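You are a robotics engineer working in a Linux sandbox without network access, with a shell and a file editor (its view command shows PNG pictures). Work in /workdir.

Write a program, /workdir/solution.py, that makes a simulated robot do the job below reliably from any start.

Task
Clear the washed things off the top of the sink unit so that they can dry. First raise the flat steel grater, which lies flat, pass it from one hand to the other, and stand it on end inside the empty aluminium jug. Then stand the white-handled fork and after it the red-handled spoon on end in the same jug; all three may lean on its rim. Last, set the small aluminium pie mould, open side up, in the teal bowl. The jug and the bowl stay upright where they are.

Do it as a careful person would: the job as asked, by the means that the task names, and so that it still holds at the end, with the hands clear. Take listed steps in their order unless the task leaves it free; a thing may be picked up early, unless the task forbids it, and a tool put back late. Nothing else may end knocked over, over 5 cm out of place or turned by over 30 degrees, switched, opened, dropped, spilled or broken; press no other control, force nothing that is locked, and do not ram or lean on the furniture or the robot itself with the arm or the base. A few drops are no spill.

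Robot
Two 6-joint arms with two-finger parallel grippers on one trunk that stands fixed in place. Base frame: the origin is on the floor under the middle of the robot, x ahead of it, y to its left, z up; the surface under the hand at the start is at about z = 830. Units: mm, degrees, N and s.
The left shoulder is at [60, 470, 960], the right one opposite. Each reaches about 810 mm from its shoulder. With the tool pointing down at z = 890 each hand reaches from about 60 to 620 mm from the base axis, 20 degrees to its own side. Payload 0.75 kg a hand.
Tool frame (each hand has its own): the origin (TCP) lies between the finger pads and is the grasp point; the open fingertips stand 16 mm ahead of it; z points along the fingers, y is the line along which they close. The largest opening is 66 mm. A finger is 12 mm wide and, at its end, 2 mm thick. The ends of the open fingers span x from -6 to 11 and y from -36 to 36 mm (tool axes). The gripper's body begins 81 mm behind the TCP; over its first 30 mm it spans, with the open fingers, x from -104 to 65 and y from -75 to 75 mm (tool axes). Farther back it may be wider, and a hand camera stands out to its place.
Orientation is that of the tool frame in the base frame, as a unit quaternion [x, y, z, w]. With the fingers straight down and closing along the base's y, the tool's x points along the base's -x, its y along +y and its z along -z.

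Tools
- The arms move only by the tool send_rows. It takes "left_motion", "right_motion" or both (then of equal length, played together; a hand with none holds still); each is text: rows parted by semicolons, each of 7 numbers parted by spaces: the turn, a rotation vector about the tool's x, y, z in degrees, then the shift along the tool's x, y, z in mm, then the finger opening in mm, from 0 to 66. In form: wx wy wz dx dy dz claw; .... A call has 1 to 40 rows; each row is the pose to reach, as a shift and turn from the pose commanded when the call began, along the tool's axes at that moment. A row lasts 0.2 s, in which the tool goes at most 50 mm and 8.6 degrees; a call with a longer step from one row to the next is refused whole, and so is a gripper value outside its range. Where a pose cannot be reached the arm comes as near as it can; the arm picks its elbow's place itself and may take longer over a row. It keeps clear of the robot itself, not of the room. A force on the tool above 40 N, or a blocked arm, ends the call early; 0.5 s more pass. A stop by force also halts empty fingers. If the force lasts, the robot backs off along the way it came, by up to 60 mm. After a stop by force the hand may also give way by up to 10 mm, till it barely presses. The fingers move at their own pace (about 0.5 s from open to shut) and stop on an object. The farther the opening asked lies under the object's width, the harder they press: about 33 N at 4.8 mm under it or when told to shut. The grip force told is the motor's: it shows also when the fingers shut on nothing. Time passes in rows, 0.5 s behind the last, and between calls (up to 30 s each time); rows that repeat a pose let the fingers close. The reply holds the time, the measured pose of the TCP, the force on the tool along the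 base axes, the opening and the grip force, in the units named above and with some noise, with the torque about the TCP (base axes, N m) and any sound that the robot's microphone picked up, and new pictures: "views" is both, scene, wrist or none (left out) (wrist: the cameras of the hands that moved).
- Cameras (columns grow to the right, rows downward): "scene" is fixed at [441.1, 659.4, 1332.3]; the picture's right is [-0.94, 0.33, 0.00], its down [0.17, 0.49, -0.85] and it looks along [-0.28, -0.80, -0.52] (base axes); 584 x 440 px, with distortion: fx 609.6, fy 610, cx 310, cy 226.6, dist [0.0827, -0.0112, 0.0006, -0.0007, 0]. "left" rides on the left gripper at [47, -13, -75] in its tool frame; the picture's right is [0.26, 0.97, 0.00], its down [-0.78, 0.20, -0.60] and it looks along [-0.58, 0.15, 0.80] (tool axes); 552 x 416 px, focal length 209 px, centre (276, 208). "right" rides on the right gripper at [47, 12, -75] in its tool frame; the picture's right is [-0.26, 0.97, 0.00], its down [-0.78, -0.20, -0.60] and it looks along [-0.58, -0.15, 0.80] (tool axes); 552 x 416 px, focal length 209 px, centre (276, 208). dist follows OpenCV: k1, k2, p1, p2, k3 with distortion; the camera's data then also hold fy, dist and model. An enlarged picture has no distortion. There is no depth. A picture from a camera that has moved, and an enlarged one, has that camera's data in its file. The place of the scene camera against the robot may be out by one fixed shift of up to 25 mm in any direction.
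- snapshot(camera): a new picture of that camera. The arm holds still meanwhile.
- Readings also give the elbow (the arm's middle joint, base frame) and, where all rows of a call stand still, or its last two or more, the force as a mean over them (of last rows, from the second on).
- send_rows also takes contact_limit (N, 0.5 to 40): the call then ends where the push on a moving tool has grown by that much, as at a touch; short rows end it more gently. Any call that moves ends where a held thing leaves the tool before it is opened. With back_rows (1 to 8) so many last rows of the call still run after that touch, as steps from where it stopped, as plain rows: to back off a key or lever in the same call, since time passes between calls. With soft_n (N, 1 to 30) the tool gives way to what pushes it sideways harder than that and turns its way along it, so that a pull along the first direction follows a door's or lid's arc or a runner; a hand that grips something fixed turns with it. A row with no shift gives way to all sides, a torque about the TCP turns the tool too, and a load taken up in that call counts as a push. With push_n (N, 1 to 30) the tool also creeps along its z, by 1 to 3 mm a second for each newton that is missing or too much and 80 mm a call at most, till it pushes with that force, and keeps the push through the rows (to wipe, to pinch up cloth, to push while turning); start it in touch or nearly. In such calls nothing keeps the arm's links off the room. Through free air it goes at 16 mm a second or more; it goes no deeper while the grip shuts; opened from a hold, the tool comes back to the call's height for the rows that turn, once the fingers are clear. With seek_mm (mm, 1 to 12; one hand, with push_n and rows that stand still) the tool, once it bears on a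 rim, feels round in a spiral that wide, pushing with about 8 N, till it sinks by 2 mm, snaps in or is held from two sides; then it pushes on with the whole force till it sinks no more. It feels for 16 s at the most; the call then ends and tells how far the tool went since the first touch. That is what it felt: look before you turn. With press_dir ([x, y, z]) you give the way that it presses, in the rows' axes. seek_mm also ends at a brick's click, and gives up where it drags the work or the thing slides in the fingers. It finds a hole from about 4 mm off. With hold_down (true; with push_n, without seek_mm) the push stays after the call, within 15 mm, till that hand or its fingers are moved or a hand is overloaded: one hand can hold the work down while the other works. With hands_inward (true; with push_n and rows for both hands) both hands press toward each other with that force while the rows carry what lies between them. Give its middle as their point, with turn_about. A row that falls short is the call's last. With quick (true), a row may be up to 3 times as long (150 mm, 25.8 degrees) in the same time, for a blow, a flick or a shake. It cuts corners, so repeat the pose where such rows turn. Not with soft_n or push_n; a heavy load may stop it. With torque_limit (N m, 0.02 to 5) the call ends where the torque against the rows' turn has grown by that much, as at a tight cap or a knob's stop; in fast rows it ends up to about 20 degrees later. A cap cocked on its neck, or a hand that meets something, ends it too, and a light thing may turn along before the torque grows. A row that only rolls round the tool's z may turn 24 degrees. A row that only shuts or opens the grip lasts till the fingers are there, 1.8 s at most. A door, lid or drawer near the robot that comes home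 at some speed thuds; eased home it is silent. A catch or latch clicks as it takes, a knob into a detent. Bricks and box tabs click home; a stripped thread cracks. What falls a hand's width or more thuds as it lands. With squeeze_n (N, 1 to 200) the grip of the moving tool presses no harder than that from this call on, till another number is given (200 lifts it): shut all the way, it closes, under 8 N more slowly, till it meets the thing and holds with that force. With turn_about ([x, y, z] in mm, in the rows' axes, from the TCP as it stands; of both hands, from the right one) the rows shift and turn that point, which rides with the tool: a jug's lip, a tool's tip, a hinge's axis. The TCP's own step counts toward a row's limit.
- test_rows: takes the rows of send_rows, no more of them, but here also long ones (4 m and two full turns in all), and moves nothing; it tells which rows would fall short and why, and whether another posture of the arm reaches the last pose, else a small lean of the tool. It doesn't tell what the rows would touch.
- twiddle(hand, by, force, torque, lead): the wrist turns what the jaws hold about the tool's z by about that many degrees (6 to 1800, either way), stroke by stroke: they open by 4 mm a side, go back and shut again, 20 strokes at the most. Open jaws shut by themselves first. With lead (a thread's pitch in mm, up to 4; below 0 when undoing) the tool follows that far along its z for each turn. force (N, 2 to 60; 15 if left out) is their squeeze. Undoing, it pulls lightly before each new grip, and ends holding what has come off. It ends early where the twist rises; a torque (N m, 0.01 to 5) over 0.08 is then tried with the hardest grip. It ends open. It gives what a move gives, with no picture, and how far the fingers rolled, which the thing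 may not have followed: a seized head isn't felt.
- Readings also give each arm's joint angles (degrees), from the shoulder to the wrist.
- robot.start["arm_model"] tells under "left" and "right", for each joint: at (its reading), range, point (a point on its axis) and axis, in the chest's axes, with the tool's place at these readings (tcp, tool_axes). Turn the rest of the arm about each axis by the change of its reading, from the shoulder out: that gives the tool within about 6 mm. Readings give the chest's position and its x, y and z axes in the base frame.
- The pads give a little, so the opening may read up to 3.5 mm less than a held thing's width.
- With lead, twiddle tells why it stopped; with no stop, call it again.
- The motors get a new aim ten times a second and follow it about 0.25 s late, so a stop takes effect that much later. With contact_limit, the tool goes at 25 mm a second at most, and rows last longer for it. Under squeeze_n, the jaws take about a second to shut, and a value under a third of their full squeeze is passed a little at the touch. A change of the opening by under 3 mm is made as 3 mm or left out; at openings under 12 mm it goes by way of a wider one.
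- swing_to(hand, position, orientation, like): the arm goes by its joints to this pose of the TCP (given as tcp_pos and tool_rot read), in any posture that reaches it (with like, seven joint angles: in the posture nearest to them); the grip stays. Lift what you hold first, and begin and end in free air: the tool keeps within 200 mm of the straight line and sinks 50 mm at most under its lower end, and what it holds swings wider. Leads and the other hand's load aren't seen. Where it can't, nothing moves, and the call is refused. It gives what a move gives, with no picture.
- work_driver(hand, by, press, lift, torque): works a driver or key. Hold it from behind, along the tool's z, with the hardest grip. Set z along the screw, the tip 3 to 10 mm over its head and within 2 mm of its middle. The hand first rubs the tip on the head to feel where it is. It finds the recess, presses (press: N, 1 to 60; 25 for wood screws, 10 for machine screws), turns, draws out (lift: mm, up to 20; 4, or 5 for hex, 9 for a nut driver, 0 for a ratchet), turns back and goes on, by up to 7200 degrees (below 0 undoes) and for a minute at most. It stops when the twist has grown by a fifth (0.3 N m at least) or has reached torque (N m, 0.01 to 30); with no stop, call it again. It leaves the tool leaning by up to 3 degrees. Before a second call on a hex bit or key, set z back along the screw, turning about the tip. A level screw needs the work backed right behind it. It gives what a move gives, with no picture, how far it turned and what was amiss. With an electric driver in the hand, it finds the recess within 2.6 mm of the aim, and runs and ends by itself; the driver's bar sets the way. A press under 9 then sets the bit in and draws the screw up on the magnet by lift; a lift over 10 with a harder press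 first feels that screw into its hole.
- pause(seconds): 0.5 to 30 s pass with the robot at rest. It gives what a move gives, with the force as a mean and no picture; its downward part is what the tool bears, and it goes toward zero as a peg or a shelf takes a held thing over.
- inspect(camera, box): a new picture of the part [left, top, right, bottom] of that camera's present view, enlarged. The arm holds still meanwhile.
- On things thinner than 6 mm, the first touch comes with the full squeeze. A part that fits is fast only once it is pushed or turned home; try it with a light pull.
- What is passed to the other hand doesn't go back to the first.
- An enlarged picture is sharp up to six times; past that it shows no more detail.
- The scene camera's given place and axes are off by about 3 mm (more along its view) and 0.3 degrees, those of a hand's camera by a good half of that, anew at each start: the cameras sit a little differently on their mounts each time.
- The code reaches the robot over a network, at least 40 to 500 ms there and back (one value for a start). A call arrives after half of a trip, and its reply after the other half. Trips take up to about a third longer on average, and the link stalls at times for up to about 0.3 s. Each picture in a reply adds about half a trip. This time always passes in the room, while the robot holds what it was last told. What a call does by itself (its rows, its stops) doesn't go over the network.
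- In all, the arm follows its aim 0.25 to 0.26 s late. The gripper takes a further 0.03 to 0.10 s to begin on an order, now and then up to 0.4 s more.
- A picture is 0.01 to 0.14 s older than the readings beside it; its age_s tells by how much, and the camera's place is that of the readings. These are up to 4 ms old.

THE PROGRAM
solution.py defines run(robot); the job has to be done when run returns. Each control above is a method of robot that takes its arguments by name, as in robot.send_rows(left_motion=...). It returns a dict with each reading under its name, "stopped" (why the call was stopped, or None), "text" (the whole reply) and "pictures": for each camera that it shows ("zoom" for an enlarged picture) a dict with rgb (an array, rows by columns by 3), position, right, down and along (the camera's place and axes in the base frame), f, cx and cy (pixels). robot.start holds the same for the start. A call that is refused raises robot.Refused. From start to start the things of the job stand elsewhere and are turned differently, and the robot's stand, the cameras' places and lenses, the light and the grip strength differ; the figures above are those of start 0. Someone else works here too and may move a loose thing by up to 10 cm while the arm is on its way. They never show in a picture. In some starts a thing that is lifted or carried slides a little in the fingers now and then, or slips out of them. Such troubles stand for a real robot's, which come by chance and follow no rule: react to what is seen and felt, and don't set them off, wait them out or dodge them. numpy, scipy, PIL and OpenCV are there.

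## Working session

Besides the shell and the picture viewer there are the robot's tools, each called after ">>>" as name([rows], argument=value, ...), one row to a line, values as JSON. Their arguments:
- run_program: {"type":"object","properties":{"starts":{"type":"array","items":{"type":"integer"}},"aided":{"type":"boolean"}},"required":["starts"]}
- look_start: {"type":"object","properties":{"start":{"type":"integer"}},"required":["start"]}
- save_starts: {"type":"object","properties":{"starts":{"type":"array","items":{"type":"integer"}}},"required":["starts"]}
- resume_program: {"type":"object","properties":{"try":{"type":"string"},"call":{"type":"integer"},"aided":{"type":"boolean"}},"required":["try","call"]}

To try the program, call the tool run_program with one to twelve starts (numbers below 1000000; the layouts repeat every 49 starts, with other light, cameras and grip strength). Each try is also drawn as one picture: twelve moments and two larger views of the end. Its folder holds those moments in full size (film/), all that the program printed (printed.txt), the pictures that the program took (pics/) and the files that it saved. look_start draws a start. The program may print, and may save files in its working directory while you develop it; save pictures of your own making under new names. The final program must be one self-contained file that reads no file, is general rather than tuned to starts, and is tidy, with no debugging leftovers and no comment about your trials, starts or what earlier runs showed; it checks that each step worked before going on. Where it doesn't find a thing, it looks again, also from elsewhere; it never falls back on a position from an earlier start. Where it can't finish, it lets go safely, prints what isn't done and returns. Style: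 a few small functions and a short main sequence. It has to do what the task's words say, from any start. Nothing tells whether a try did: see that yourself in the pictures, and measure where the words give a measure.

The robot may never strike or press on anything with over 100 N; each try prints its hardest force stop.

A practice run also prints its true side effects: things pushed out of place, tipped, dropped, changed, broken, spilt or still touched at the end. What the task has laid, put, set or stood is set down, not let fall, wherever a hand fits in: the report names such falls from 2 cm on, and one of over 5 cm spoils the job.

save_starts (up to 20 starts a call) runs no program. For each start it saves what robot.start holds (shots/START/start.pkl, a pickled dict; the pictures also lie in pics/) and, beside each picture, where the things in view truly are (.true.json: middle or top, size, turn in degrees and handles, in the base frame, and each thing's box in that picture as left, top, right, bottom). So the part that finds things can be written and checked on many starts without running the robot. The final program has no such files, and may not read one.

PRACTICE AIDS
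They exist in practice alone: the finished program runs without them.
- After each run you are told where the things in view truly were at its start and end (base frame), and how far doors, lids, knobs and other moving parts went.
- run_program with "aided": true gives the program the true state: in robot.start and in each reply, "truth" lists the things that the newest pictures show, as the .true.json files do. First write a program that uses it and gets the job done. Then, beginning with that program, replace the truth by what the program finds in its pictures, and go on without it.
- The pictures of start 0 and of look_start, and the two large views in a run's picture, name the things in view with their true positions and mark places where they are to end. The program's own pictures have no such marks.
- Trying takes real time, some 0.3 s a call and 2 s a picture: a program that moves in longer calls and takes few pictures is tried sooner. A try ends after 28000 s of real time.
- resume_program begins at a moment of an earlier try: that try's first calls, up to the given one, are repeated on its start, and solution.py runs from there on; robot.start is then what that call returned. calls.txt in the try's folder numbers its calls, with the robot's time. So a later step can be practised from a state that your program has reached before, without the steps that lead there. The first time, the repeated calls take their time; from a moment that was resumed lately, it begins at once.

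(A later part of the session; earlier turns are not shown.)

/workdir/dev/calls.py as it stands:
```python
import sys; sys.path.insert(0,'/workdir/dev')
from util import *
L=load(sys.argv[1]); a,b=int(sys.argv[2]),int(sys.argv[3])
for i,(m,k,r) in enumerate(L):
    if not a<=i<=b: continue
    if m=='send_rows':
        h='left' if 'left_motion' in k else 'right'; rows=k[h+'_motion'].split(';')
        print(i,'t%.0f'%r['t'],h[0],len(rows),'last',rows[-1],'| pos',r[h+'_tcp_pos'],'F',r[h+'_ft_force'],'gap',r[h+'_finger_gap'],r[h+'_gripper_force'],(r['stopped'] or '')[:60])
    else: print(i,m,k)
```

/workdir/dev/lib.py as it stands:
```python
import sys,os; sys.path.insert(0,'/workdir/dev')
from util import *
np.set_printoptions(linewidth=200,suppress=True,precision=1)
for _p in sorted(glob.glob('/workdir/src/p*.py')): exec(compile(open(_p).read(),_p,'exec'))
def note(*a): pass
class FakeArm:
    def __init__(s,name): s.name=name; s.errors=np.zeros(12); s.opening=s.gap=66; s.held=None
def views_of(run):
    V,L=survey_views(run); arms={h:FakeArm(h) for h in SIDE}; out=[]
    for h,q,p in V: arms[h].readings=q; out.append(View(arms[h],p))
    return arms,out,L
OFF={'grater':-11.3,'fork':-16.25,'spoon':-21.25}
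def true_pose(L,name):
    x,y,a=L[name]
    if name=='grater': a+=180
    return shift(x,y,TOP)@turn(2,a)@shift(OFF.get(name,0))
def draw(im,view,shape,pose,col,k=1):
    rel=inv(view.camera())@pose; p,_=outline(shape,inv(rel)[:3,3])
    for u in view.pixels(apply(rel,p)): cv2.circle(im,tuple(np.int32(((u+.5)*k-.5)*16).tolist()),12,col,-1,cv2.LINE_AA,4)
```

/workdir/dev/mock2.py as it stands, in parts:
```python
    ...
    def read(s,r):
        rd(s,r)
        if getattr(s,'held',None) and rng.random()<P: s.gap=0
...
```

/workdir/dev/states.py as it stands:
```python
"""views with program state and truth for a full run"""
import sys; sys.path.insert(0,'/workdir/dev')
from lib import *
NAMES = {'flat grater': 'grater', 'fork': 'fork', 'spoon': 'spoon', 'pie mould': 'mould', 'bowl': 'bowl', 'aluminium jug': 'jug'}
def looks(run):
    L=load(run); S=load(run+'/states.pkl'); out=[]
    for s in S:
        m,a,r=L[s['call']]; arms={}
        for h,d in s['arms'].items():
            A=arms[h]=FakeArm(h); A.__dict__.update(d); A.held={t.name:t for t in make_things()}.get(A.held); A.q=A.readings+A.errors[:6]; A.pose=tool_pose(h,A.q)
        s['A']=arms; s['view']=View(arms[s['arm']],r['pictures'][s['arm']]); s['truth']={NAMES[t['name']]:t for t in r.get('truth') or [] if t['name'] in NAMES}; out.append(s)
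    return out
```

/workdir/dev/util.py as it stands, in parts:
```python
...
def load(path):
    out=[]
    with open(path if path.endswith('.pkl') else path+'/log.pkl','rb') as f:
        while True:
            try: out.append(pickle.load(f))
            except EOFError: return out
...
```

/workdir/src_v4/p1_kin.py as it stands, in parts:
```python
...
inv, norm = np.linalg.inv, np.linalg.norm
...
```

>>> run_program(starts=[3,11,17,15,18,19,21,22,23,24,25,26], aided=true)

```text
start 3: the program ran to its end; ended at 444 s after 154 calls; force stops 0; side effects: none; picture: runs/015_start3/film.png
truly, at the start (base frame, mm): flat grater middle [468.0, 80.0, 835.0], turned -90.0 degrees; caneco top [373.0, -44.0, 834.0], turned 18.0 degrees; fork middle [420.0, 182.0, 833.0], turned -176.0 degrees; spoon middle [386.0, -170.0, 834.0], turned 0.0 degrees; pie mould middle [342.0, -249.0, 842.0], turned -143.0 degrees; bowl middle [396.0, -421.0, 855.0], turned -21.0 degrees; aluminium jug middle [390.0, -39.0, 888.0], turned 18.0 degrees; lid middle [460.0, -260.0, 856.0], turned -90.0 degrees; pepper jar middle [580.0, -280.0, 1155.0], turned -100.0 degrees; lid middle [580.0, -220.0, 965.0], turned -160.0 degrees; food tub middle [460.0, -260.0, 844.0], turned -90.0 degrees; paprika jar middle [580.0, -180.0, 1175.0], turned -160.0 degrees; palm jar middle [580.0, -350.0, 1150.0], turned -40.0 degrees; lid middle [580.0, -335.0, 955.0], turned -100.0 degrees; chillies jar middle [580.0, -220.0, 899.0], turned -160.0 degrees; cumin jar middle [580.0, -430.0, 1145.0], turned 20.0 degrees
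truly, at the end (base frame, mm): flat grater middle [397.0, -45.0, 916.0], turned -81.0 degrees; caneco top [373.0, -44.0, 834.0], turned 18.0 degrees; fork middle [343.0, -31.0, 923.0], turned -27.0 degrees; spoon middle [369.0, -76.0, 918.0], turned 85.0 degrees; pie mould middle [393.0, -422.0, 846.0], turned -143.0 degrees; bowl middle [392.0, -422.0, 855.0], turned -23.0 degrees; cumin jar middle [580.0, -430.0, 1145.0], turned 20.0 degrees; palm jar middle [580.0, -350.0, 1150.0], turned -40.0 degrees; pepper jar middle [580.0, -280.0, 1155.0], turned -100.0 degrees; lid middle [580.0, -445.0, 975.0], turned -40.0 degrees; lid middle [460.0, -260.0, 856.0], turned -90.0 degrees; lid middle [580.0, -335.0, 955.0], turned -100.0 degrees; food tub middle [460.0, -260.0, 844.0], turned -90.0 degrees; lid middle [580.0, -220.0, 965.0], turned -160.0 degrees; paprika jar middle [580.0, -180.0, 1175.0], turned -160.0 degrees; guava jar middle [580.0, -335.0, 894.0], turned -100.0 degrees
truly, parts that move: kettle switch turns from 0 (shut) to 14 (open) degrees: 0 at the start, 0 to 0 on the way, 0 at the end; kettle lid turns from 0 (shut) to 82 (open) degrees: -0 at the start, -0 to -0 on the way, -0 at the end; top black drawer slides from 0 (shut) to 336 (open) mm: 0 at the start, 0 to 0 on the way, 0 at the end
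All put away.

start 11: the program ran to its end; ended at 519 s after 179 calls; force stops 0; side effects: none; picture: runs/015_start11/film.png
truly, at the start (base frame, mm): flat grater middle [418.0, 80.0, 835.0], turned -90.0 degrees; fork middle [290.0, 143.0, 833.0], turned -101.0 degrees; spoon middle [336.0, -170.0, 834.0], turned 0.0 degrees; pie mould middle [264.0, -254.0, 842.0], turned 0.0 degrees; bowl middle [371.0, -418.0, 855.0], turned -105.0 degrees; aluminium jug middle [365.0, -58.0, 888.0], turned 53.0 degrees; pepper jar middle [530.0, -280.0, 1155.0], turned -100.0 degrees; palm jar middle [530.0, -350.0, 1150.0], turned -40.0 degrees; paprika jar middle [530.0, -180.0, 1175.0], turned -160.0 degrees; cumin jar middle [530.0, -430.0, 1145.0], turned 20.0 degrees; lid middle [530.0, -335.0, 955.0], turned -100.0 degrees; lid middle [530.0, -220.0, 965.0], turned -160.0 degrees; kettle switch middle [486.0, -2.0, 868.0], turned to 0.0 degrees (shut 0.0, open 14.0); lid middle [410.0, -260.0, 856.0], turned -90.0 degrees; lid middle [530.0, -445.0, 975.0], turned -40.0 degrees; food tub middle [410.0, -260.0, 844.0], turned -90.0 degrees
truly, at the end (base frame, mm): flat grater middle [377.0, -71.0, 916.0], turned -75.0 degrees; caneco top [355.0, -72.0, 834.0], turned 54.0 degrees; fork middle [331.0, -47.0, 925.0], turned -48.0 degrees; spoon middle [351.0, -105.0, 918.0], turned 83.0 degrees; pie mould middle [373.0, -422.0, 846.0], turned -82.0 degrees; bowl middle [371.0, -423.0, 855.0], turned -106.0 degrees; cumin jar middle [530.0, -430.0, 1145.0], turned 20.0 degrees; palm jar middle [530.0, -350.0, 1150.0], turned -40.0 degrees; pepper jar middle [530.0, -280.0, 1155.0], turned -100.0 degrees; lid middle [530.0, -445.0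, 975.0], turned -40.0 degrees; lid middle [530.0, -335.0, 955.0], turned -100.0 degrees; lid middle [410.0, -260.0, 856.0], turned -90.0 degrees; food tub middle [410.0, -260.0, 844.0], turned -90.0 degrees; paprika jar middle [530.0, -180.0, 1175.0], turned -160.0 degrees; lid middle [530.0, -220.0, 965.0], turned -160.0 degrees; pasta jar middle [530.0, -445.0, 904.0], turned -40.0 degrees
truly, parts that move: kettle switch turns from 0 (shut) to 14 (open) degrees: 0 at the start, 0 to 0 on the way, 0 at the end; kettle lid turns from 0 (shut) to 82 (open) degrees: -0 at the start, -0 to -0 on the way, -0 at the end; top black drawer slides from 0 (shut) to 336 (open) mm: 0 at the start, 0 to 0 on the way, 0 at the end
Trouble: the spoon is not where it should be
Trouble: the spoon has turned in the right hand
All put away.

start 17: the program ran to its end; ended at 612 s after 215 calls; force stops 0; side effects: none; picture: runs/015_start17/film.png
truly, at the start (base frame, mm): flat grater middle [418.0, 80.0, 835.0], turned -90.0 degrees; fork middle [365.0, 170.0, 833.0], turned 162.0 degrees; spoon middle [269.0, -99.0, 834.0], turned 88.0 degrees; pie mould middle [263.0, -316.0, 842.0], turned 121.0 degrees; bowl middle [303.0, -448.0, 855.0], turned 88.0 degrees; aluminium jug middle [386.0, -102.0, 888.0], turned -87.0 degrees; pepper jar middle [530.0, -280.0, 1155.0], turned -100.0 degrees; kettle switch middle [486.0, -2.0, 868.0], turned to 0.0 degrees (shut 0.0, open 14.0); palm jar middle [530.0, -350.0, 1150.0], turned -40.0 degrees; paprika jar middle [530.0, -180.0, 1175.0], turned -160.0 degrees; cumin jar middle [530.0, -430.0, 1145.0], turned 20.0 degrees; lid middle [530.0, -335.0, 955.0], turned -100.0 degrees; lid middle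 [530.0, -220.0, 965.0], turned -160.0 degrees; kettle lid middle [595.0, 13.0, 1045.0], turned to -0.0 degrees (shut 0.0, open 82.0); lid middle [410.0, -260.0, 856.0], turned -90.0 degrees; kettle middle [585.0, -13.0, 944.0], turned -110.0 degrees
truly, at the end (base frame, mm): flat grater middle [409.0, -84.0, 915.0], turned -91.0 degrees; caneco top [385.0, -84.0, 834.0], turned -87.0 degrees; fork middle [364.0, -61.0, 923.0], turned 133.0 degrees; spoon middle [355.0, -99.0, 919.0], turned 32.0 degrees; pie mould middle [286.0, -439.0, 846.0], turned 87.0 degrees; bowl middle [296.0, -442.0, 855.0], turned 89.0 degrees; cumin jar middle [530.0, -430.0, 1145.0], turned 20.0 degrees; palm jar middle [530.0, -350.0, 1150.0], turned -40.0 degrees; pepper jar middle [530.0, -280.0, 1155.0], turned -100.0 degrees; lid middle [530.0, -445.0, 975.0], turned -40.0 degrees; lid middle [530.0, -335.0, 955.0], turned -100.0 degrees; lid middle [410.0, -260.0, 856.0], turned -90.0 degrees; paprika jar middle [530.0, -180.0, 1175.0], turned -160.0 degrees; lid middle [530.0, -220.0, 965.0], turned -160.0 degrees; guava jar middle [530.0, -335.0, 894.0], turned -100.0 degrees; pasta jar middle [530.0, -445.0, 904.0], turned -40.0 degrees
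truly, parts that move: kettle switch turns from 0 (shut) to 14 (open) degrees: 0 at the start, 0 to 0 on the way, 0 at the end; kettle lid turns from 0 (shut) to 82 (open) degrees: -0 at the start, -0 to -0 on the way, -0 at the end
Trouble: the grater is not where it should be
Trouble: the fork slipped out of the left hand
Trouble: the spoon is not where it should be
Trouble: the mould is not where it should be
All put away.

start 15: the program ran to its end; ended at 446 s after 157 calls; force stops 0; side effects: none; picture: runs/015_start15/film.png
truly, at the start (base frame, mm): flat grater middle [468.0, 30.0, 835.0], turned -90.0 degrees; caneco top [359.0, -125.0, 834.0], turned 110.0 degrees; fork middle [462.0, 136.0, 833.0], turned -3.0 degrees; spoon middle [386.0, -220.0, 834.0], turned 0.0 degrees; pie mould middle [356.0, -295.0, 842.0], turned -100.0 degrees; bowl middle [347.0, -480.0, 855.0], turned -54.0 degrees; paprika jar middle [580.0, -230.0, 1175.0], turned -160.0 degrees; pepper jar middle [580.0, -330.0, 1155.0], turned -100.0 degrees; palm jar middle [580.0, -400.0, 1150.0], turned -40.0 degrees; aluminium jug middle [353.0, -108.0, 888.0], turned 110.0 degrees; kitchen tap lever middle [700.0, 531.0, 1029.0], turned to 0.0 degrees (shut 0.0, open 90.0); lid middle [580.0, -270.0, 965.0], turned -160.0 degrees; lid middle [460.0, -310.0, 856.0], turned -90.0 degrees; food tub middle [460.0, -310.0, 844.0], turned -90.0 degrees; cumin jar middle [580.0, -480.0, 1145.0], turned 20.0 degrees; lid middle [580.0, -385.0, 955.0], turned -100.0 degrees
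truly, at the end (base frame, mm): flat grater middle [382.0, -127.0, 915.0], turned -93.0 degrees; caneco top [359.0, -125.0, 834.0], turned 110.0 degrees; fork middle [337.0, -98.0, 925.0], turned -65.0 degrees; spoon middle [330.0, -139.0, 918.0], turned 31.0 degrees; pie mould middle [348.0, -481.0, 846.0], turned -126.0 degrees; bowl middle [342.0, -482.0, 855.0], turned -63.0 degrees; palm jar middle [580.0, -400.0, 1150.0], turned -40.0 degrees; pepper jar middle [580.0, -330.0, 1155.0], turned -100.0 degrees; cumin jar middle [580.0, -480.0, 1145.0], turned 20.0 degrees; lid middle [460.0, -310.0, 856.0], turned -90.0 degrees; food tub middle [460.0, -310.0, 844.0], turned -90.0 degrees; lid middle [580.0, -385.0, 955.0], turned -100.0 degrees; lid middle [580.0, -495.0, 975.0], turned -40.0 degrees; paprika jar middle [580.0, -230.0, 1175.0], turned -160.0 degrees; lid middle [580.0, -270.0, 965.0], turned -160.0 degrees; aluminium jug middle [353.0, -108.0, 888.0], turned 110.0 degrees
truly, parts that move: kitchen tap lever turns from 0 (shut) to 90 (open) degrees: 0 at the start, 0 to 0 on the way, 0 at the end; kettle lid turns from 0 (shut) to 82 (open) degrees: -0 at the start, -0 to -0 on the way, -0 at the end; kettle switch turns from 0 (shut) to 14 (open) degrees: 0 at the start, 0 to 0 on the way, 0 at the end; top black drawer slides from 0 (shut) to 336 (open) mm: 0 at the start, 0 to 0 on the way, 0 at the end
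All put away.

start 18: the program ran to its end; ended at 461 s after 162 calls; force stops 0; side effects: none; picture: runs/015_start18/film.png
truly, at the start (base frame, mm): flat grater middle [418.0, 30.0, 835.0], turned -90.0 degrees; caneco top [382.0, -68.0, 834.0], turned -69.0 degrees; fork middle [319.0, 137.0, 833.0], turned 24.0 degrees; spoon middle [259.0, -167.0, 834.0], turned -101.0 degrees; pie mould middle [284.0, -307.0, 842.0], turned 178.0 degrees; bowl middle [334.0, -442.0, 855.0], turned 166.0 degrees; aluminium jug middle [389.0, -85.0, 888.0], turned -69.0 degrees; lid middle [530.0, -385.0, 955.0], turned -100.0 degrees; pepper jar middle [530.0, -330.0, 1155.0], turned -100.0 degrees; palm jar middle [530.0, -400.0, 1150.0], turned -40.0 degrees; lid middle [530.0, -270.0, 965.0], turned -160.0 degrees; lid middle [410.0, -310.0, 856.0], turned -90.0 degrees; kettle switch middle [486.0, -52.0, 868.0], turned to 0.0 degrees (shut 0.0, open 14.0); cumin jar middle [530.0, -480.0, 1145.0], turned 20.0 degrees; lid middle [530.0, -495.0, 975.0], turned -40.0 degrees; guava jar middle [530.0, -385.0, 894.0], turned -100.0 degrees
truly, at the end (base frame, mm): flat grater middle [405.0, -65.0, 916.0], turned -74.0 degrees; caneco top [382.0, -68.0, 834.0], turned -69.0 degrees; fork middle [351.0, -57.0, 924.0], turned -19.0 degrees; spoon middle [379.0, -100.0, 918.0], turned 82.0 degrees; pie mould middle [333.0, -441.0, 846.0], turned 179.0 degrees; bowl middle [331.0, -441.0, 855.0], turned 166.0 degrees; palm jar middle [530.0, -400.0, 1150.0], turned -40.0 degrees; pepper jar middle [530.0, -330.0, 1155.0], turned -100.0 degrees; cumin jar middle [530.0, -480.0, 1145.0], turned 20.0 degrees; lid middle [410.0, -310.0, 856.0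], turned -90.0 degrees; lid middle [530.0, -385.0, 955.0], turned -100.0 degrees; lid middle [530.0, -495.0, 975.0], turned -40.0 degrees; food tub middle [410.0, -310.0, 844.0], turned -90.0 degrees; paprika jar middle [530.0, -230.0, 1175.0], turned -160.0 degrees; lid middle [530.0, -270.0, 965.0], turned -160.0 degrees; guava jar middle [530.0, -385.0, 894.0], turned -100.0 degrees
truly, parts that move: kettle switch turns from 0 (shut) to 14 (open) degrees: 0 at the start, 0 to 0 on the way, 0 at the end; kettle lid turns from 0 (shut) to 82 (open) degrees: -0 at the start, -0 to -0 on the way, -0 at the end; top black drawer slides from 0 (shut) to 336 (open) mm: 0 at the start, 0 to 0 on the way, 0 at the end
All put away.

start 19: the program ran to its end; ended at 494 s after 176 calls; force stops 1, the hardest at 40 N; side effects: none; picture: runs/015_start19/film.png
truly, at the start (base frame, mm): flat grater middle [418.0, 80.0, 835.0], turned -90.0 degrees; caneco top [289.0, -42.0, 834.0], turned -124.0 degrees; fork middle [352.0, 162.0, 833.0], turned 163.0 degrees; spoon middle [336.0, -170.0, 834.0], turned 0.0 degrees; pie mould middle [272.0, -289.0, 842.0], turned -104.0 degrees; bowl middle [282.0, -418.0, 855.0], turned -9.0 degrees; aluminium jug middle [279.0, -57.0, 888.0], turned -124.0 degrees; palm jar middle [530.0, -350.0, 1150.0], turned -40.0 degrees; pepper jar middle [530.0, -280.0, 1155.0], turned -100.0 degrees; cumin jar middle [530.0, -430.0, 1145.0], turned 20.0 degrees; lid middle [530.0, -335.0, 955.0], turned -100.0 degrees; lid middle [530.0, -445.0, 975.0], turned -40.0 degrees; lid middle [410.0, -260.0, 856.0], turned -90.0 degrees; kettle switch middle [486.0, -2.0, 868.0], turned to 0.0 degrees (shut 0.0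, open 14.0); lid middle [530.0, -220.0, 965.0], turned -160.0 degrees; paprika jar middle [530.0, -180.0, 1175.0], turned -160.0 degrees
truly, at the end (base frame, mm): flat grater middle [312.0, -43.0, 914.0], turned -89.0 degrees; caneco top [289.0, -42.0, 834.0], turned -124.0 degrees; fork middle [263.0, -19.0, 924.0], turned -46.0 degrees; spoon middle [264.0, -63.0, 919.0], turned 37.0 degrees; pie mould middle [283.0, -419.0, 846.0], turned 79.0 degrees; bowl middle [283.0, -420.0, 855.0], turned -9.0 degrees; cumin jar middle [530.0, -430.0, 1145.0], turned 20.0 degrees; palm jar middle [530.0, -350.0, 1150.0], turned -40.0 degrees; pepper jar middle [530.0, -280.0, 1155.0], turned -100.0 degrees; lid middle [530.0, -445.0, 975.0], turned -40.0 degrees; lid middle [530.0, -335.0, 955.0], turned -100.0 degrees; lid middle [410.0, -260.0, 856.0], turned -90.0 degrees; food tub middle [410.0, -260.0, 844.0], turned -90.0 degrees; paprika jar middle [530.0, -180.0, 1175.0], turned -160.0 degrees; lid middle [530.0, -220.0, 965.0], turned -160.0 degrees; guava jar middle [530.0, -335.0, 894.0], turned -100.0 degrees
truly, parts that move: kettle switch turns from 0 (shut) to 14 (open) degrees: 0 at the start, 0 to 0 on the way, 0 at the end; kettle lid turns from 0 (shut) to 82 (open) degrees: -0 at the start, -0 to -0 on the way, -0 at the end; top black drawer slides from 0 (shut) to 336 (open) mm: 0 at the start, 0 to 0 on the way, 0 at the end
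Trouble: the right arm was stopped in row 2 (right hand): the force on the tool passed its limit at 40 N (the readings are from after the stop); the commanded pose is now the measured one
Trouble: the spoon has turned in the right hand
All put away.

start 21: the program ran to its end; ended at 438 s after 159 calls; force stops 0; side effects: none; picture: runs/015_start21/film.png
truly, at the start (base frame, mm): flat grater middle [468.0, 80.0, 835.0], turned -90.0 degrees; caneco top [341.0, -20.0, 834.0], turned -24.0 degrees; fork middle [506.0, 203.0, 833.0], turned 2.0 degrees; spoon middle [379.0, -174.0, 834.0], turned -1.0 degrees; pie mould middle [339.0, -258.0, 842.0], turned -134.0 degrees; bowl middle [345.0, -460.0, 855.0], turned 101.0 degrees; palm jar middle [580.0, -350.0, 1150.0], turned -40.0 degrees; cumin jar middle [580.0, -430.0, 1145.0], turned 20.0 degrees; aluminium jug middle [358.0, -27.0, 888.0], turned -24.0 degrees; lid middle [580.0, -445.0, 975.0], turned -40.0 degrees; lid middle [580.0, -335.0, 955.0], turned -100.0 degrees; pepper jar middle [580.0, -280.0, 1155.0], turned -100.0 degrees; lid middle [580.0, -220.0, 965.0], turned -160.0 degrees; guava jar middle [580.0, -335.0, 894.0], turned -100.0 degrees; lid middle [460.0, -260.0, 856.0], turned -90.0 degrees; pasta jar middle [580.0, -445.0, 904.0], turned -40.0 degrees
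truly, at the end (base frame, mm): flat grater middle [363.0, -23.0, 915.0], turned -98.0 degrees; caneco top [341.0, -20.0, 834.0], turned -24.0 degrees; fork middle [316.0, 2.0, 924.0], turned -38.0 degrees; spoon middle [317.0, -43.0, 919.0], turned 49.0 degrees; pie mould middle [342.0, -464.0, 846.0], turned -119.0 degrees; bowl middle [338.0, -459.0, 855.0], turned 102.0 degrees; cumin jar middle [580.0, -430.0, 1145.0], turned 20.0 degrees; palm jar middle [580.0, -350.0, 1150.0], turned -40.0 degrees; pepper jar middle [580.0, -280.0, 1155.0], turned -100.0 degrees; lid middle [460.0, -260.0, 856.0], turned -90.0 degrees; lid middle [580.0, -445.0, 975.0], turned -40.0 degrees; lid middle [580.0, -335.0, 955.0], turned -100.0 degrees; food tub middle [460.0, -260.0, 844.0], turned -90.0 degrees; paprika jar middle [580.0, -180.0, 1175.0], turned -160.0 degrees; lid middle [580.0, -220.0, 965.0], turned -160.0 degrees; guava jar middle [580.0, -335.0, 894.0], turned -100.0 degrees
truly, parts that move: kettle switch turns from 0 (shut) to 14 (open) degrees: 0 at the start, 0 to 0 on the way, 0 at the end; kettle lid turns from 0 (shut) to 82 (open) degrees: -0 at the start, -0 to -0 on the way, -0 at the end; top black drawer slides from 0 (shut) to 336 (open) mm: 0 at the start, 0 to 0 on the way, 0 at the end
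All put away.

start 22: the program ran to its end; ended at 493 s after 160 calls; force stops 0; side effects: none; picture: runs/015_start22/film.png
truly, at the start (base frame, mm): flat grater middle [418.0, 80.0, 835.0], turned -90.0 degrees; caneco top [366.0, -13.0, 834.0], turned -96.0 degrees; fork middle [420.0, 172.0, 833.0], turned 176.0 degrees; spoon middle [336.0, -170.0, 834.0], turned 0.0 degrees; pie mould middle [278.0, -241.0, 842.0], turned 144.0 degrees; bowl middle [333.0, -467.0, 855.0], turned 9.0 degrees; lid middle [530.0, -335.0, 955.0], turned -100.0 degrees; palm jar middle [530.0, -350.0, 1150.0], turned -40.0 degrees; pepper jar middle [530.0, -280.0, 1155.0], turned -100.0 degrees; lid middle [530.0, -445.0, 975.0], turned -40.0 degrees; cumin jar middle [530.0, -430.0, 1145.0], turned 20.0 degrees; lid middle [530.0, -220.0, 965.0], turned -160.0 degrees; lid middle [410.0, -260.0, 856.0], turned -90.0 degrees; aluminium jug middle [364.0, -31.0, 888.0], turned -96.0 degrees; guava jar middle [530.0, -335.0, 894.0], turned -100.0 degrees; food tub middle [410.0, -260.0, 844.0], turned -90.0 degrees
truly, at the end (base frame, mm): flat grater middle [388.0, -12.0, 914.0], turned -87.0 degrees; caneco top [366.0, -13.0, 834.0], turned -96.0 degrees; fork middle [336.0, 3.0, 924.0], turned -20.0 degrees; spoon middle [344.0, -38.0, 919.0], turned 50.0 degrees; pie mould middle [329.0, -469.0, 846.0], turned 141.0 degrees; bowl middle [330.0, -469.0, 855.0], turned 7.0 degrees; cumin jar middle [530.0, -430.0, 1145.0], turned 20.0 degrees; palm jar middle [530.0, -350.0, 1150.0], turned -40.0 degrees; pepper jar middle [530.0, -280.0, 1155.0], turned -100.0 degrees; lid middle [530.0, -445.0, 975.0], turned -40.0 degrees; lid middle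 [530.0, -335.0, 955.0], turned -100.0 degrees; lid middle [410.0, -260.0, 856.0], turned -90.0 degrees; food tub middle [410.0, -260.0, 844.0], turned -90.0 degrees; lid middle [530.0, -220.0, 965.0], turned -160.0 degrees; paprika jar middle [530.0, -180.0, 1175.0], turned -160.0 degrees; guava jar middle [530.0, -335.0, 894.0], turned -100.0 degrees
truly, parts that move: kettle switch turns from 0 (shut) to 14 (open) degrees: 0 at the start, 0 to 0 on the way, 0 at the end; kettle lid turns from 0 (shut) to 82 (open) degrees: -0 at the start, -0 to -0 on the way, -0 at the end; top black drawer slides from 0 (shut) to 336 (open) mm: 0 at the start, 0 to 0 on the way, 0 at the end
All put away.

start 23: the program ran to its end; ended at 603 s after 218 calls; force stops 0; side effects: none; picture: runs/015_start23/film.png
truly, at the start (base frame, mm): flat grater middle [418.0, 80.0, 835.0], turned -90.0 degrees; fork middle [433.0, 167.0, 833.0], turned -5.0 degrees; spoon middle [253.0, -99.0, 834.0], turned -96.0 degrees; pie mould middle [283.0, -262.0, 842.0], turned -154.0 degrees; bowl middle [359.0, -467.0, 855.0], turned 52.0 degrees; aluminium jug middle [374.0, -43.0, 888.0], turned 95.0 degrees; pepper jar middle [530.0, -280.0, 1155.0], turned -100.0 degrees; kettle switch middle [486.0, -2.0, 868.0], turned to 0.0 degrees (shut 0.0, open 14.0); palm jar middle [530.0, -350.0, 1150.0], turned -40.0 degrees; paprika jar middle [530.0, -180.0, 1175.0], turned -160.0 degrees; kettle lid middle [595.0, 13.0, 1045.0], turned to -0.0 degrees (shut 0.0, open 82.0); lid middle [530.0, -220.0, 965.0], turned -160.0 degrees; cumin jar middle [530.0, -430.0, 1145.0], turned 20.0 degrees; lid middle [530.0, -335.0, 955.0], turned -100.0 degrees; kettle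 middle [585.0, -13.0, 944.0], turned -110.0 degrees; lid middle [410.0, -260.0, 856.0], turned -90.0 degrees
truly, at the end (base frame, mm): flat grater middle [399.0, -60.0, 914.0], turned -89.0 degrees; caneco top [376.0, -61.0, 834.0], turned 95.0 degrees; fork middle [342.0, -49.0, 925.0], turned -14.0 degrees; spoon middle [349.0, -74.0, 917.0], turned 28.0 degrees; pie mould middle [352.0, -463.0, 846.0], turned 39.0 degrees; bowl middle [353.0, -464.0, 855.0], turned 50.0 degrees; cumin jar middle [530.0, -430.0, 1145.0], turned 20.0 degrees; palm jar middle [530.0, -350.0, 1150.0], turned -40.0 degrees; pepper jar middle [530.0, -280.0, 1155.0], turned -100.0 degrees; lid middle [530.0, -445.0, 975.0], turned -40.0 degrees; lid middle [530.0, -335.0, 955.0], turned -100.0 degrees; lid middle [410.0, -260.0, 856.0], turned -90.0 degrees; food tub middle [410.0, -260.0, 844.0], turned -90.0 degrees; paprika jar middle [530.0, -180.0, 1175.0], turned -160.0 degrees; lid middle [530.0, -220.0, 965.0], turned -160.0 degrees; guava jar middle [530.0, -335.0, 894.0], turned -100.0 degrees
truly, parts that move: kettle switch turns from 0 (shut) to 14 (open) degrees: 0 at the start, 0 to 0 on the way, 0 at the end; kettle lid turns from 0 (shut) to 82 (open) degrees: -0 at the start, -0 to -0 on the way, -0 at the end; kitchen tap lever turns from 0 (shut) to 90 (open) degrees: 0 at the start, 0 to 0 on the way, 0 at the end
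Trouble: the fork has turned in the left hand
Trouble: the spoon slipped out of the right hand
Trouble: the right hand missed the spoon
Trouble: the spoon is not where it should be
All put away.

start 24: the program ran to its end; ended at 552 s after 163 calls; force stops 0; side effects: none; picture: runs/015_start24/film.png
truly, at the start (base frame, mm): flat grater middle [418.0, 30.0, 835.0], turned -90.0 degrees; fork middle [335.0, 140.0, 833.0], turned 17.0 degrees; spoon middle [336.0, -220.0, 834.0], turned 0.0 degrees; pie mould middle [287.0, -367.0, 842.0], turned -57.0 degrees; bowl middle [328.0, -499.0, 855.0], turned 83.0 degrees; palm jar middle [530.0, -400.0, 1150.0], turned -40.0 degrees; aluminium jug middle [299.0, -116.0, 888.0], turned 159.0 degrees; cumin jar middle [530.0, -480.0, 1145.0], turned 20.0 degrees; pepper jar middle [530.0, -330.0, 1155.0], turned -100.0 degrees; kettle switch middle [486.0, -52.0, 868.0], turned to 0.0 degrees (shut 0.0, open 14.0); paprika jar middle [530.0, -230.0, 1175.0], turned -160.0 degrees; lid middle [530.0, -495.0, 975.0], turned -40.0 degrees; lid middle [530.0, -385.0, 955.0], turned -100.0 degrees; lid middle [530.0, -270.0, 965.0], turned -160.0 degrees; kettle lid middle [595.0, -37.0, 1045.0], turned to -0.0 degrees (shut 0.0, open 82.0); biscuits jar middle [530.0, -375.0, 1397.0], turned -100.0 degrees
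truly, at the end (base frame, mm): flat grater middle [337.0, -113.0, 915.0], turned -65.0 degrees; caneco top [316.0, -122.0, 834.0], turned 159.0 degrees; fork middle [285.0, -107.0, 925.0], turned -26.0 degrees; spoon middle [313.0, -156.0, 919.0], turned 84.0 degrees; pie mould middle [328.0, -499.0, 846.0], turned 43.0 degrees; bowl middle [330.0, -497.0, 855.0], turned 83.0 degrees; palm jar middle [530.0, -400.0, 1150.0], turned -40.0 degrees; pepper jar middle [530.0, -330.0, 1155.0], turned -100.0 degrees; cumin jar middle [530.0, -480.0, 1145.0], turned 20.0 degrees; lid middle [530.0, -385.0, 955.0], turned -100.0 degrees; lid middle [410.0, -310.0, 856.0], turned -90.0 degrees; lid middle [530.0, -495.0, 975.0], turned -40.0 degrees; paprika jar middle [530.0, -230.0, 1175.0], turned -160.0 degrees; food tub middle [410.0, -310.0, 844.0], turned -90.0 degrees; lid middle [530.0, -270.0, 965.0], turned -160.0 degrees; guava jar middle [530.0, -385.0, 894.0], turned -100.0 degrees
truly, parts that move: kettle switch turns from 0 (shut) to 14 (open) degrees: 0 at the start, 0 to 0 on the way, 0 at the end; kettle lid turns from 0 (shut) to 82 (open) degrees: -0 at the start, -0 to -0 on the way, -0 at the end; kitchen tap lever turns from 0 (shut) to 90 (open) degrees: 0 at the start, 0 to 0 on the way, 0 at the end; top black drawer slides from 0 (shut) to 336 (open) mm: 0 at the start, 0 to 0 on the way, 0 at the end
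All put away.

start 25: the program ran to its end; ended at 423 s after 156 calls; force stops 0; side effects: none; picture: runs/015_start25/film.png
truly, at the start (base frame, mm): flat grater middle [418.0, 80.0, 835.0], turned -90.0 degrees; caneco top [329.0, -70.0, 834.0], turned 75.0 degrees; fork middle [353.0, 176.0, 833.0], turned 171.0 degrees; spoon middle [353.0, -177.0, 834.0], turned -3.0 degrees; pie mould middle [270.0, -311.0, 842.0], turned -70.0 degrees; bowl middle [352.0, -450.0, 855.0], turned 73.0 degrees; aluminium jug middle [334.0, -53.0, 888.0], turned 75.0 degrees; cumin jar middle [530.0, -430.0, 1145.0], turned 20.0 degrees; lid middle [530.0, -445.0, 975.0], turned -40.0 degrees; palm jar middle [530.0, -350.0, 1150.0], turned -40.0 degrees; lid middle [530.0, -335.0, 955.0], turned -100.0 degrees; pepper jar middle [530.0, -280.0, 1155.0], turned -100.0 degrees; pasta jar middle [530.0, -445.0, 904.0], turned -40.0 degrees; kettle switch middle [486.0, -2.0, 868.0], turned to 0.0 degrees (shut 0.0, open 14.0); guava jar middle [530.0, -335.0, 894.0], turned -100.0 degrees; lid middle [410.0, -260.0, 856.0], turned -90.0 degrees
truly, at the end (base frame, mm): flat grater middle [351.0, -70.0, 915.0], turned -92.0 degrees; caneco top [329.0, -70.0, 834.0], turned 75.0 degrees; fork middle [303.0, -49.0, 924.0], turned -38.0 degrees; spoon middle [298.0, -85.0, 919.0], turned 24.0 degrees; pie mould middle [361.0, -450.0, 846.0], turned -57.0 degrees; bowl middle [355.0, -450.0, 855.0], turned 73.0 degrees; cumin jar middle [530.0, -430.0, 1145.0], turned 20.0 degrees; palm jar middle [530.0, -350.0, 1150.0], turned -40.0 degrees; pepper jar middle [530.0, -280.0, 1155.0], turned -100.0 degrees; lid middle [530.0, -445.0, 975.0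], turned -40.0 degrees; lid middle [530.0, -335.0, 955.0], turned -100.0 degrees; lid middle [410.0, -260.0, 856.0], turned -90.0 degrees; food tub middle [410.0, -260.0, 844.0], turned -90.0 degrees; lid middle [530.0, -220.0, 965.0], turned -160.0 degrees; paprika jar middle [530.0, -180.0, 1175.0], turned -160.0 degrees; guava jar middle [530.0, -335.0, 894.0], turned -100.0 degrees
truly, parts that move: kettle switch turns from 0 (shut) to 14 (open) degrees: 0 at the start, 0 to 0 on the way, 0 at the end; kettle lid turns from 0 (shut) to 82 (open) degrees: -0 at the start, -0 to -0 on the way, -0 at the end; top black drawer slides from 0 (shut) to 336 (open) mm: 0 at the start, 0 to 0 on the way, 0 at the end
All put away.

start 26: the program ran to its end; ended at 442 s after 158 calls; force stops 0; side effects: none; picture: runs/015_start26/film.png
truly, at the start (base frame, mm): flat grater middle [418.0, 80.0, 835.0], turned -90.0 degrees; caneco top [336.0, -67.0, 834.0], turned -4.0 degrees; fork middle [291.0, 158.0, 833.0], turned 78.0 degrees; spoon middle [336.0, -170.0, 834.0], turned 0.0 degrees; pie mould middle [327.0, -235.0, 842.0], turned -90.0 degrees; bowl middle [327.0, -449.0, 855.0], turned -113.0 degrees; aluminium jug middle [354.0, -68.0, 888.0], turned -4.0 degrees; kettle switch middle [486.0, -2.0, 868.0], turned to 0.0 degrees (shut 0.0, open 14.0); lid middle [410.0, -260.0, 856.0], turned -90.0 degrees; food tub middle [410.0, -260.0, 844.0], turned -90.0 degrees; lid middle [530.0, -220.0, 965.0], turned -160.0 degrees; pepper jar middle [530.0, -280.0, 1155.0], turned -100.0 degrees; lid middle [530.0, -335.0, 955.0], turned -100.0 degrees; kettle lid middle [595.0, 13.0, 1045.0], turned to -0.0 degrees (shut 0.0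, open 82.0); palm jar middle [530.0, -350.0, 1150.0], turned -40.0 degrees; kettle middle [585.0, -13.0, 944.0], turned -110.0 degrees
truly, at the end (base frame, mm): flat grater middle [358.0, -69.0, 914.0], turned -96.0 degrees; caneco top [336.0, -67.0, 834.0], turned -4.0 degrees; fork middle [313.0, -41.0, 925.0], turned -46.0 degrees; spoon middle [305.0, -81.0, 919.0], turned 32.0 degrees; pie mould middle [325.0, -448.0, 846.0], turned -89.0 degrees; bowl middle [324.0, -448.0, 855.0], turned -113.0 degrees; cumin jar middle [530.0, -430.0, 1145.0], turned 20.0 degrees; palm jar middle [530.0, -350.0, 1150.0], turned -40.0 degrees; pepper jar middle [530.0, -280.0, 1155.0], turned -100.0 degrees; lid middle [530.0, -445.0, 975.0], turned -40.0 degrees; lid middle [530.0, -335.0, 955.0], turned -100.0 degrees; lid middle [410.0, -260.0, 856.0], turned -90.0 degrees; food tub middle [410.0, -260.0, 844.0], turned -90.0 degrees; lid middle [530.0, -220.0, 965.0], turned -160.0 degrees; paprika jar middle [530.0, -180.0, 1175.0], turned -160.0 degrees; guava jar middle [530.0, -335.0, 894.0], turned -100.0 degrees
truly, parts that move: kettle switch turns from 0 (shut) to 14 (open) degrees: 0 at the start, 0 to 0 on the way, 0 at the end; kettle lid turns from 0 (shut) to 82 (open) degrees: -0 at the start, -0 to -0 on the way, -0 at the end; top black drawer slides from 0 (shut) to 336 (open) mm: 0 at the start, 0 to 0 on the way, 0 at the end
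All put away.
```

```bash
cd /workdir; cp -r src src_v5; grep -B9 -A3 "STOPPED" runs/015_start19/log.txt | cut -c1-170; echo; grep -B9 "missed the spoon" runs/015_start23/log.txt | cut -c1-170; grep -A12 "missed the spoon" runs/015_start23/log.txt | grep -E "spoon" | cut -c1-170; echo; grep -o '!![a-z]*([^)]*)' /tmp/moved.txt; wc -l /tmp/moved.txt
```

```text
[100 t320]   true fork age 0 [263.0, -19.0, 924.0] yaw -46.0 tilt 102 z [833.0, 1016.0] est-true [-0.2, 0.1, 2.0]
[100 t320]   true jug age 0 [279.0, -57.0, 888.0] yaw -124.0 tilt 0 z [830.0, 945.0] est-true [-3.4, 0.3, 0.0]
[101 t325] cheapest take the spoon 4.7
[101 t325] pick right [0.0, 145.0, 0.0, -44.0, 0.0, 18.4] [16.0, 0.0, 0.0, 0.0, 0.0, 1.7]
[103 t330] confirm spoon 10.0 10.0 [3.9, 2.3, -2.8]
[103 t330]   true spoon age 0 [336.0, -170.0, 834.0] yaw 0.0 tilt 0 z [830.0, 837.0] est-true [-2.3, 0.0, 0.0]
[105 t333] confirm spoon 10.0 10.0 [-0.3, -1.2, -2.0]
[105 t333]   true spoon age 0 [336.0, -170.0, 834.0] yaw 0.0 tilt 0 z [830.0, 837.0] est-true [1.6, 2.2, 0.0]
[106 t336] touch [-1.3, 2.0, 4.5]
[107 t337] STOPPED stopped in row 2 (right hand): the force on the tool passed its limit at 40 N (the readings are from after the stop); the commanded pose is now the mea
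[107 t337] TROUBLE the right arm was stopped in row 2 (right hand): the force on the tool passed its limit at 40 N (the readings are from after the stop); the commanded p
[109 t337]   true jug age 0 [279.0, -57.0, 888.0] yaw -124.0 tilt 0 z [830.0, 945.0] est-true [-3.4, 0.3, 0.0]
[109 t337]   true bowl age 0 [282.0, -418.0, 855.0] yaw -9.0 tilt 0 z [830.0, 881.0] est-true [-0.6, -0.1, 0.0]

[131 t374]   true spoon age 0 [259.0, -27.0, 834.0] yaw -76.0 tilt 0 z [830.0, 837.0] est-true [0.8, -0.7, 0.0]
[133 t384] cheapest take the spoon 54.4
[133 t384] pick right [-177.3, -0.0, 31.3, 54.0, 0.0, 17.8] [16.0, 0.0, 0.0, 0.0, 0.0, 1.7]
[135 t391] confirm spoon 10.0 10.0 [0.6, 2.3, 1.0]
[135 t391]   true spoon age 0 [259.0, -27.0, 834.0] yaw -76.0 tilt 0 z [830.0, 837.0] est-true [0.8, -0.7, 0.0]
[137 t394] confirm spoon 10.0 10.0 [-0.6, 0.7, 1.3]
[137 t394]   true spoon age 0 [259.0, -27.0, 834.0] yaw -76.0 tilt 0 z [830.0, 837.0] est-true [0.8, 1.5, 0.0]
[138 t396] touch [-1.3, 1.0, 4.5]
[140 t399] gap spoon 0.0
[140 t399] TROUBLE the right hand missed the spoon
[140 t399] TROUBLE the right hand missed the spoon
[142 t399]   true spoon age 0 [271.0, -22.0, 834.0] yaw -74.0 tilt 0 z [830.0, 837.0] est-true [-11.7, -2.8, 0.0]
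[147 t415] cheapest take the spoon 55.6
[150 t426] confirm spoon 0.2 0.0 [0.8, -3.3, 0.0]
[150 t426]   true spoon age 0 [271.0, -22.0, 834.0] yaw -74.0 tilt 0 z [830.0, 837.0] est-true [-11.7, -2.8, 0.0]
[150 t426] TROUBLE the spoon is not where it should be

!!spoon(72,135,-5 gap19 jug 25,214)
!!spoon(44,126,22 gap11 jug -7,177)
!!spoon(113,168,-168 gap11 jug 40,233)
!!grater(86,327,-176 gap22 jug 87,231)
39 /tmp/moved.txt
```

```bash
cd /workdir; for r in runs/015_*; do echo -n "${r#runs/015_} "; awk '/confirm bowl/{f=1} f' $r/log.txt | grep -E "step|true mould" | sed -E 's/\[[0-9]+ t[0-9]+\]//; s/ +true mould age [0-9]+ \[[^]]*\] yaw [-0-9.]+//; s/step //; s/\.[0-9]//g; s/est-true//' | head -7 | tr '\n' '|' | tr -d ',' | cut -c1-200; echo; done | grep -v '^$'
```

```text
start11  30 [0 -1 3]| 18 [-0 0 -1]| 10 [0 0 0]| 4 [-0 0 0]| -2 [1 0 0]| -8 [3 0 4]| tilt 1 z [834 858]  [2 2 -4]|
start15  30 [-1 -1 -0]| 18 [0 0 0]| 10 [0 0 0]| 4 [-0 -1 -1]| -2 [-0 0 0]| -8 [2 0 1]| tilt 6 z [832 863]  [-6 1 -6]|
start17  30 [0 -1 0]| 18 [1 0 0]| 10 [-1 0 0]| 4 [-0 -1 -0]| -2 [2 -0 1]| -8 [2 0 2]| tilt 16 z [828 873]  [21 -6 -10]|
start18  30 [-0 -2 1]| 18 [1 0 -0]| 10 [-0 1 -1]| 4 [1 -0 0]| -2 [0 -0 0]| -8 [3 0 6]| tilt 1 z [834 858]  [10 0 -1]|
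start19  30 [-1 -0 -0]| 18 [0 1 -0]| 10 [0 -0 1]| 4 [0 -0 -1]| -2 [0 -0 -0]| -8 [0 1 3]| tilt 0 z [834 858]  [0 -0 -3]|
start21  30 [-0 0 0]| 18 [0 0 -0]| 10 [0 0 -0]| 4 [-0 -0 0]| -2 [-0 0 -0]| -8 [1 -0 1]| tilt 8 z [831 865]  [-2 -0 -8]|
start22  30 [1 -1 -1]| 18 [0 2 0]| 10 [-0 -2 1]| 4 [-0 0 -0]| -2 [-1 0 1]| -8 [3 0 4]| tilt 0 z [834 857]  [0 -4 -3]|
start23  30 [-0 -0 1]| 18 [-0 -0 -0]| 10 [-0 -1 0]| 4 [1 0 -0]| -2 [-0 0 0]| -8 [2 0 3]| tilt 1 z [834 858]  [3 -2 -3]|
start24  30 [0 -0 0]| 18 [-0 -1 -0]| 10 [0 0 -0]| 4 [-1 -0 0]| -2 [-0 -0 -0]| -8 [1 -0 5]| tilt 0 z [834 858]  [-6 2 -2]|
start25  30 [-0 -0 0]| 18 [-0 -0 -1]| 10 [1 1 -0]| 4 [1 0 1]| -2 [-0 0 0]| -8 [2 0 5]| tilt 4 z [833 861]  [-12 -1 -2]|
start26  30 [-0 -0 0]| 18 [-0 -0 0]| 10 [0 1 -0]| 4 [-0 -1 -0]| -2 [0 0 1]| -8 [4 0 7]| tilt 0 z [834 858]  [6 -0 -1]|
start3  30 [0 -0 -0]| 18 [0 -0 0]| 10 [0 1 -0]| 4 [-0 -1 -0]| -2 [0 1 0]| -8 [3 0 6]| tilt 0 z [834 857]  [2 1 -1]|
```

```bash
cd /workdir; cat > /tmp/t11.py <<'EOF'
import sys,re; sys.path.insert(0,'/workdir/dev')
from states import *
for pat in ('runs/014_*','runs/015_*'):
  R=[]
  for run in sorted(glob.glob(pat)):
    log=open(run+'/log.txt').read(); L=load(run)
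    for c,tz in re.findall(r'\[(\d+) t\d+\] touch .*, (\S+)\]',log):
        c=int(c); h=list(L[c][1])[0].split('_')[0]; F=lambda k:np.array(L[k][2][h+'_ft_force'])
        R.append((norm(F(c)),float(tz),F(c-2)[2],F(c)[2],F(c+1)[2],F(c+2)[2] if L[c+2][0]=='send_rows' else 0))
  R=np.array(R); print(pat,len(R)); print(np.percentile(R,[0,10,50,90,100],axis=0))
EOF
python3 /tmp/t11.py; python3 dev/calls.py runs/015_start19 104 108 | cut -c1-260; python3 dev/calls.py runs/015_start23 136 141 | cut -c1-260;  python3 dev/show.py 015_start23:137:spoon 015_start23:142: 015_start17:30:grater
```

```text
runs/014_* 37
[[ 8.   1.5 -4.4 -2.  -8.2 -1.6]
 [10.9  2.4  0.6  5.  -6.2 -0.5]
 [16.4  3.6  3.8  8.6 -3.7  0.1]
 [23.2  4.8  6.  14.9 -0.3  1. ]
 [26.3  5.5  6.9 17.   3.3  3. ]]
runs/015_* 40
[[ 8.7  1.9 -3.2 -2.2 -8.4 -2.3]
 [13.5  3.3  1.2  4.5 -6.8 -1. ]
 [19.6  4.2  3.9 11.8 -4.  -0.1]
 [25.5  6.1  5.7 16.2 -2.1  0.6]
 [31.5  6.9  7.7 20.4 -1.4  1. ]]
104 t333 r 11 last -0.75 -0.67 1.21 -10.29 9.35 68.46 40.00 | pos [260.4, -189.1, 869.0] F [-4.4, -6.4, 4.1] gap 39.8 0.0 
105 snapshot {'camera': 'right'}
106 t336 r 9 last 0.12 -0.28 0.12 -0.95 -1.54 28.69 30.00 | pos [275.7, -182.4, 850.9] F [-13.4, -16.1, 14.8] gap 31.4 1.4 
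107 t337 r 4 last -1.09 -0.33 0.57 -5.44 5.05 -7.25 15.00 | pos [276.1, -181.5, 850.1] F [2.1, 2.8, -2.1] gap 26.2 0.0 stopped in row 2 (right hand): the force on the tool passed 
108 snapshot {'camera': 'left'}
136 t394 r 10 last 1.26 -1.06 1.06 -10.13 -5.24 62.57 40.00 | pos [255.5, -69.0, 872.7] F [-4.1, -9.3, 2.6] gap 40.0 0.0 
137 snapshot {'camera': 'right'}
138 t396 r 9 last -0.18 0.02 0.80 -0.05 0.51 28.81 30.00 | pos [259.2, -57.1, 851.2] F [-8.0, -15.3, 10.7] gap 31.3 0.2 
139 t398 r 4 last 0.76 -0.88 -0.02 -5.43 -4.51 -10.63 15.00 | pos [259.7, -56.5, 851.1] F [-2.8, -3.7, -4.3] gap 15.4 0.0 
140 t399 r 5 last -0.00 -0.00 -0.00 0.00 0.00 0.00 0.00 | pos [260.2, -55.5, 853.2] F [-0.3, -0.9, -2.3] gap 0.0 23.1 
141 snapshot {'camera': 'left'}
```

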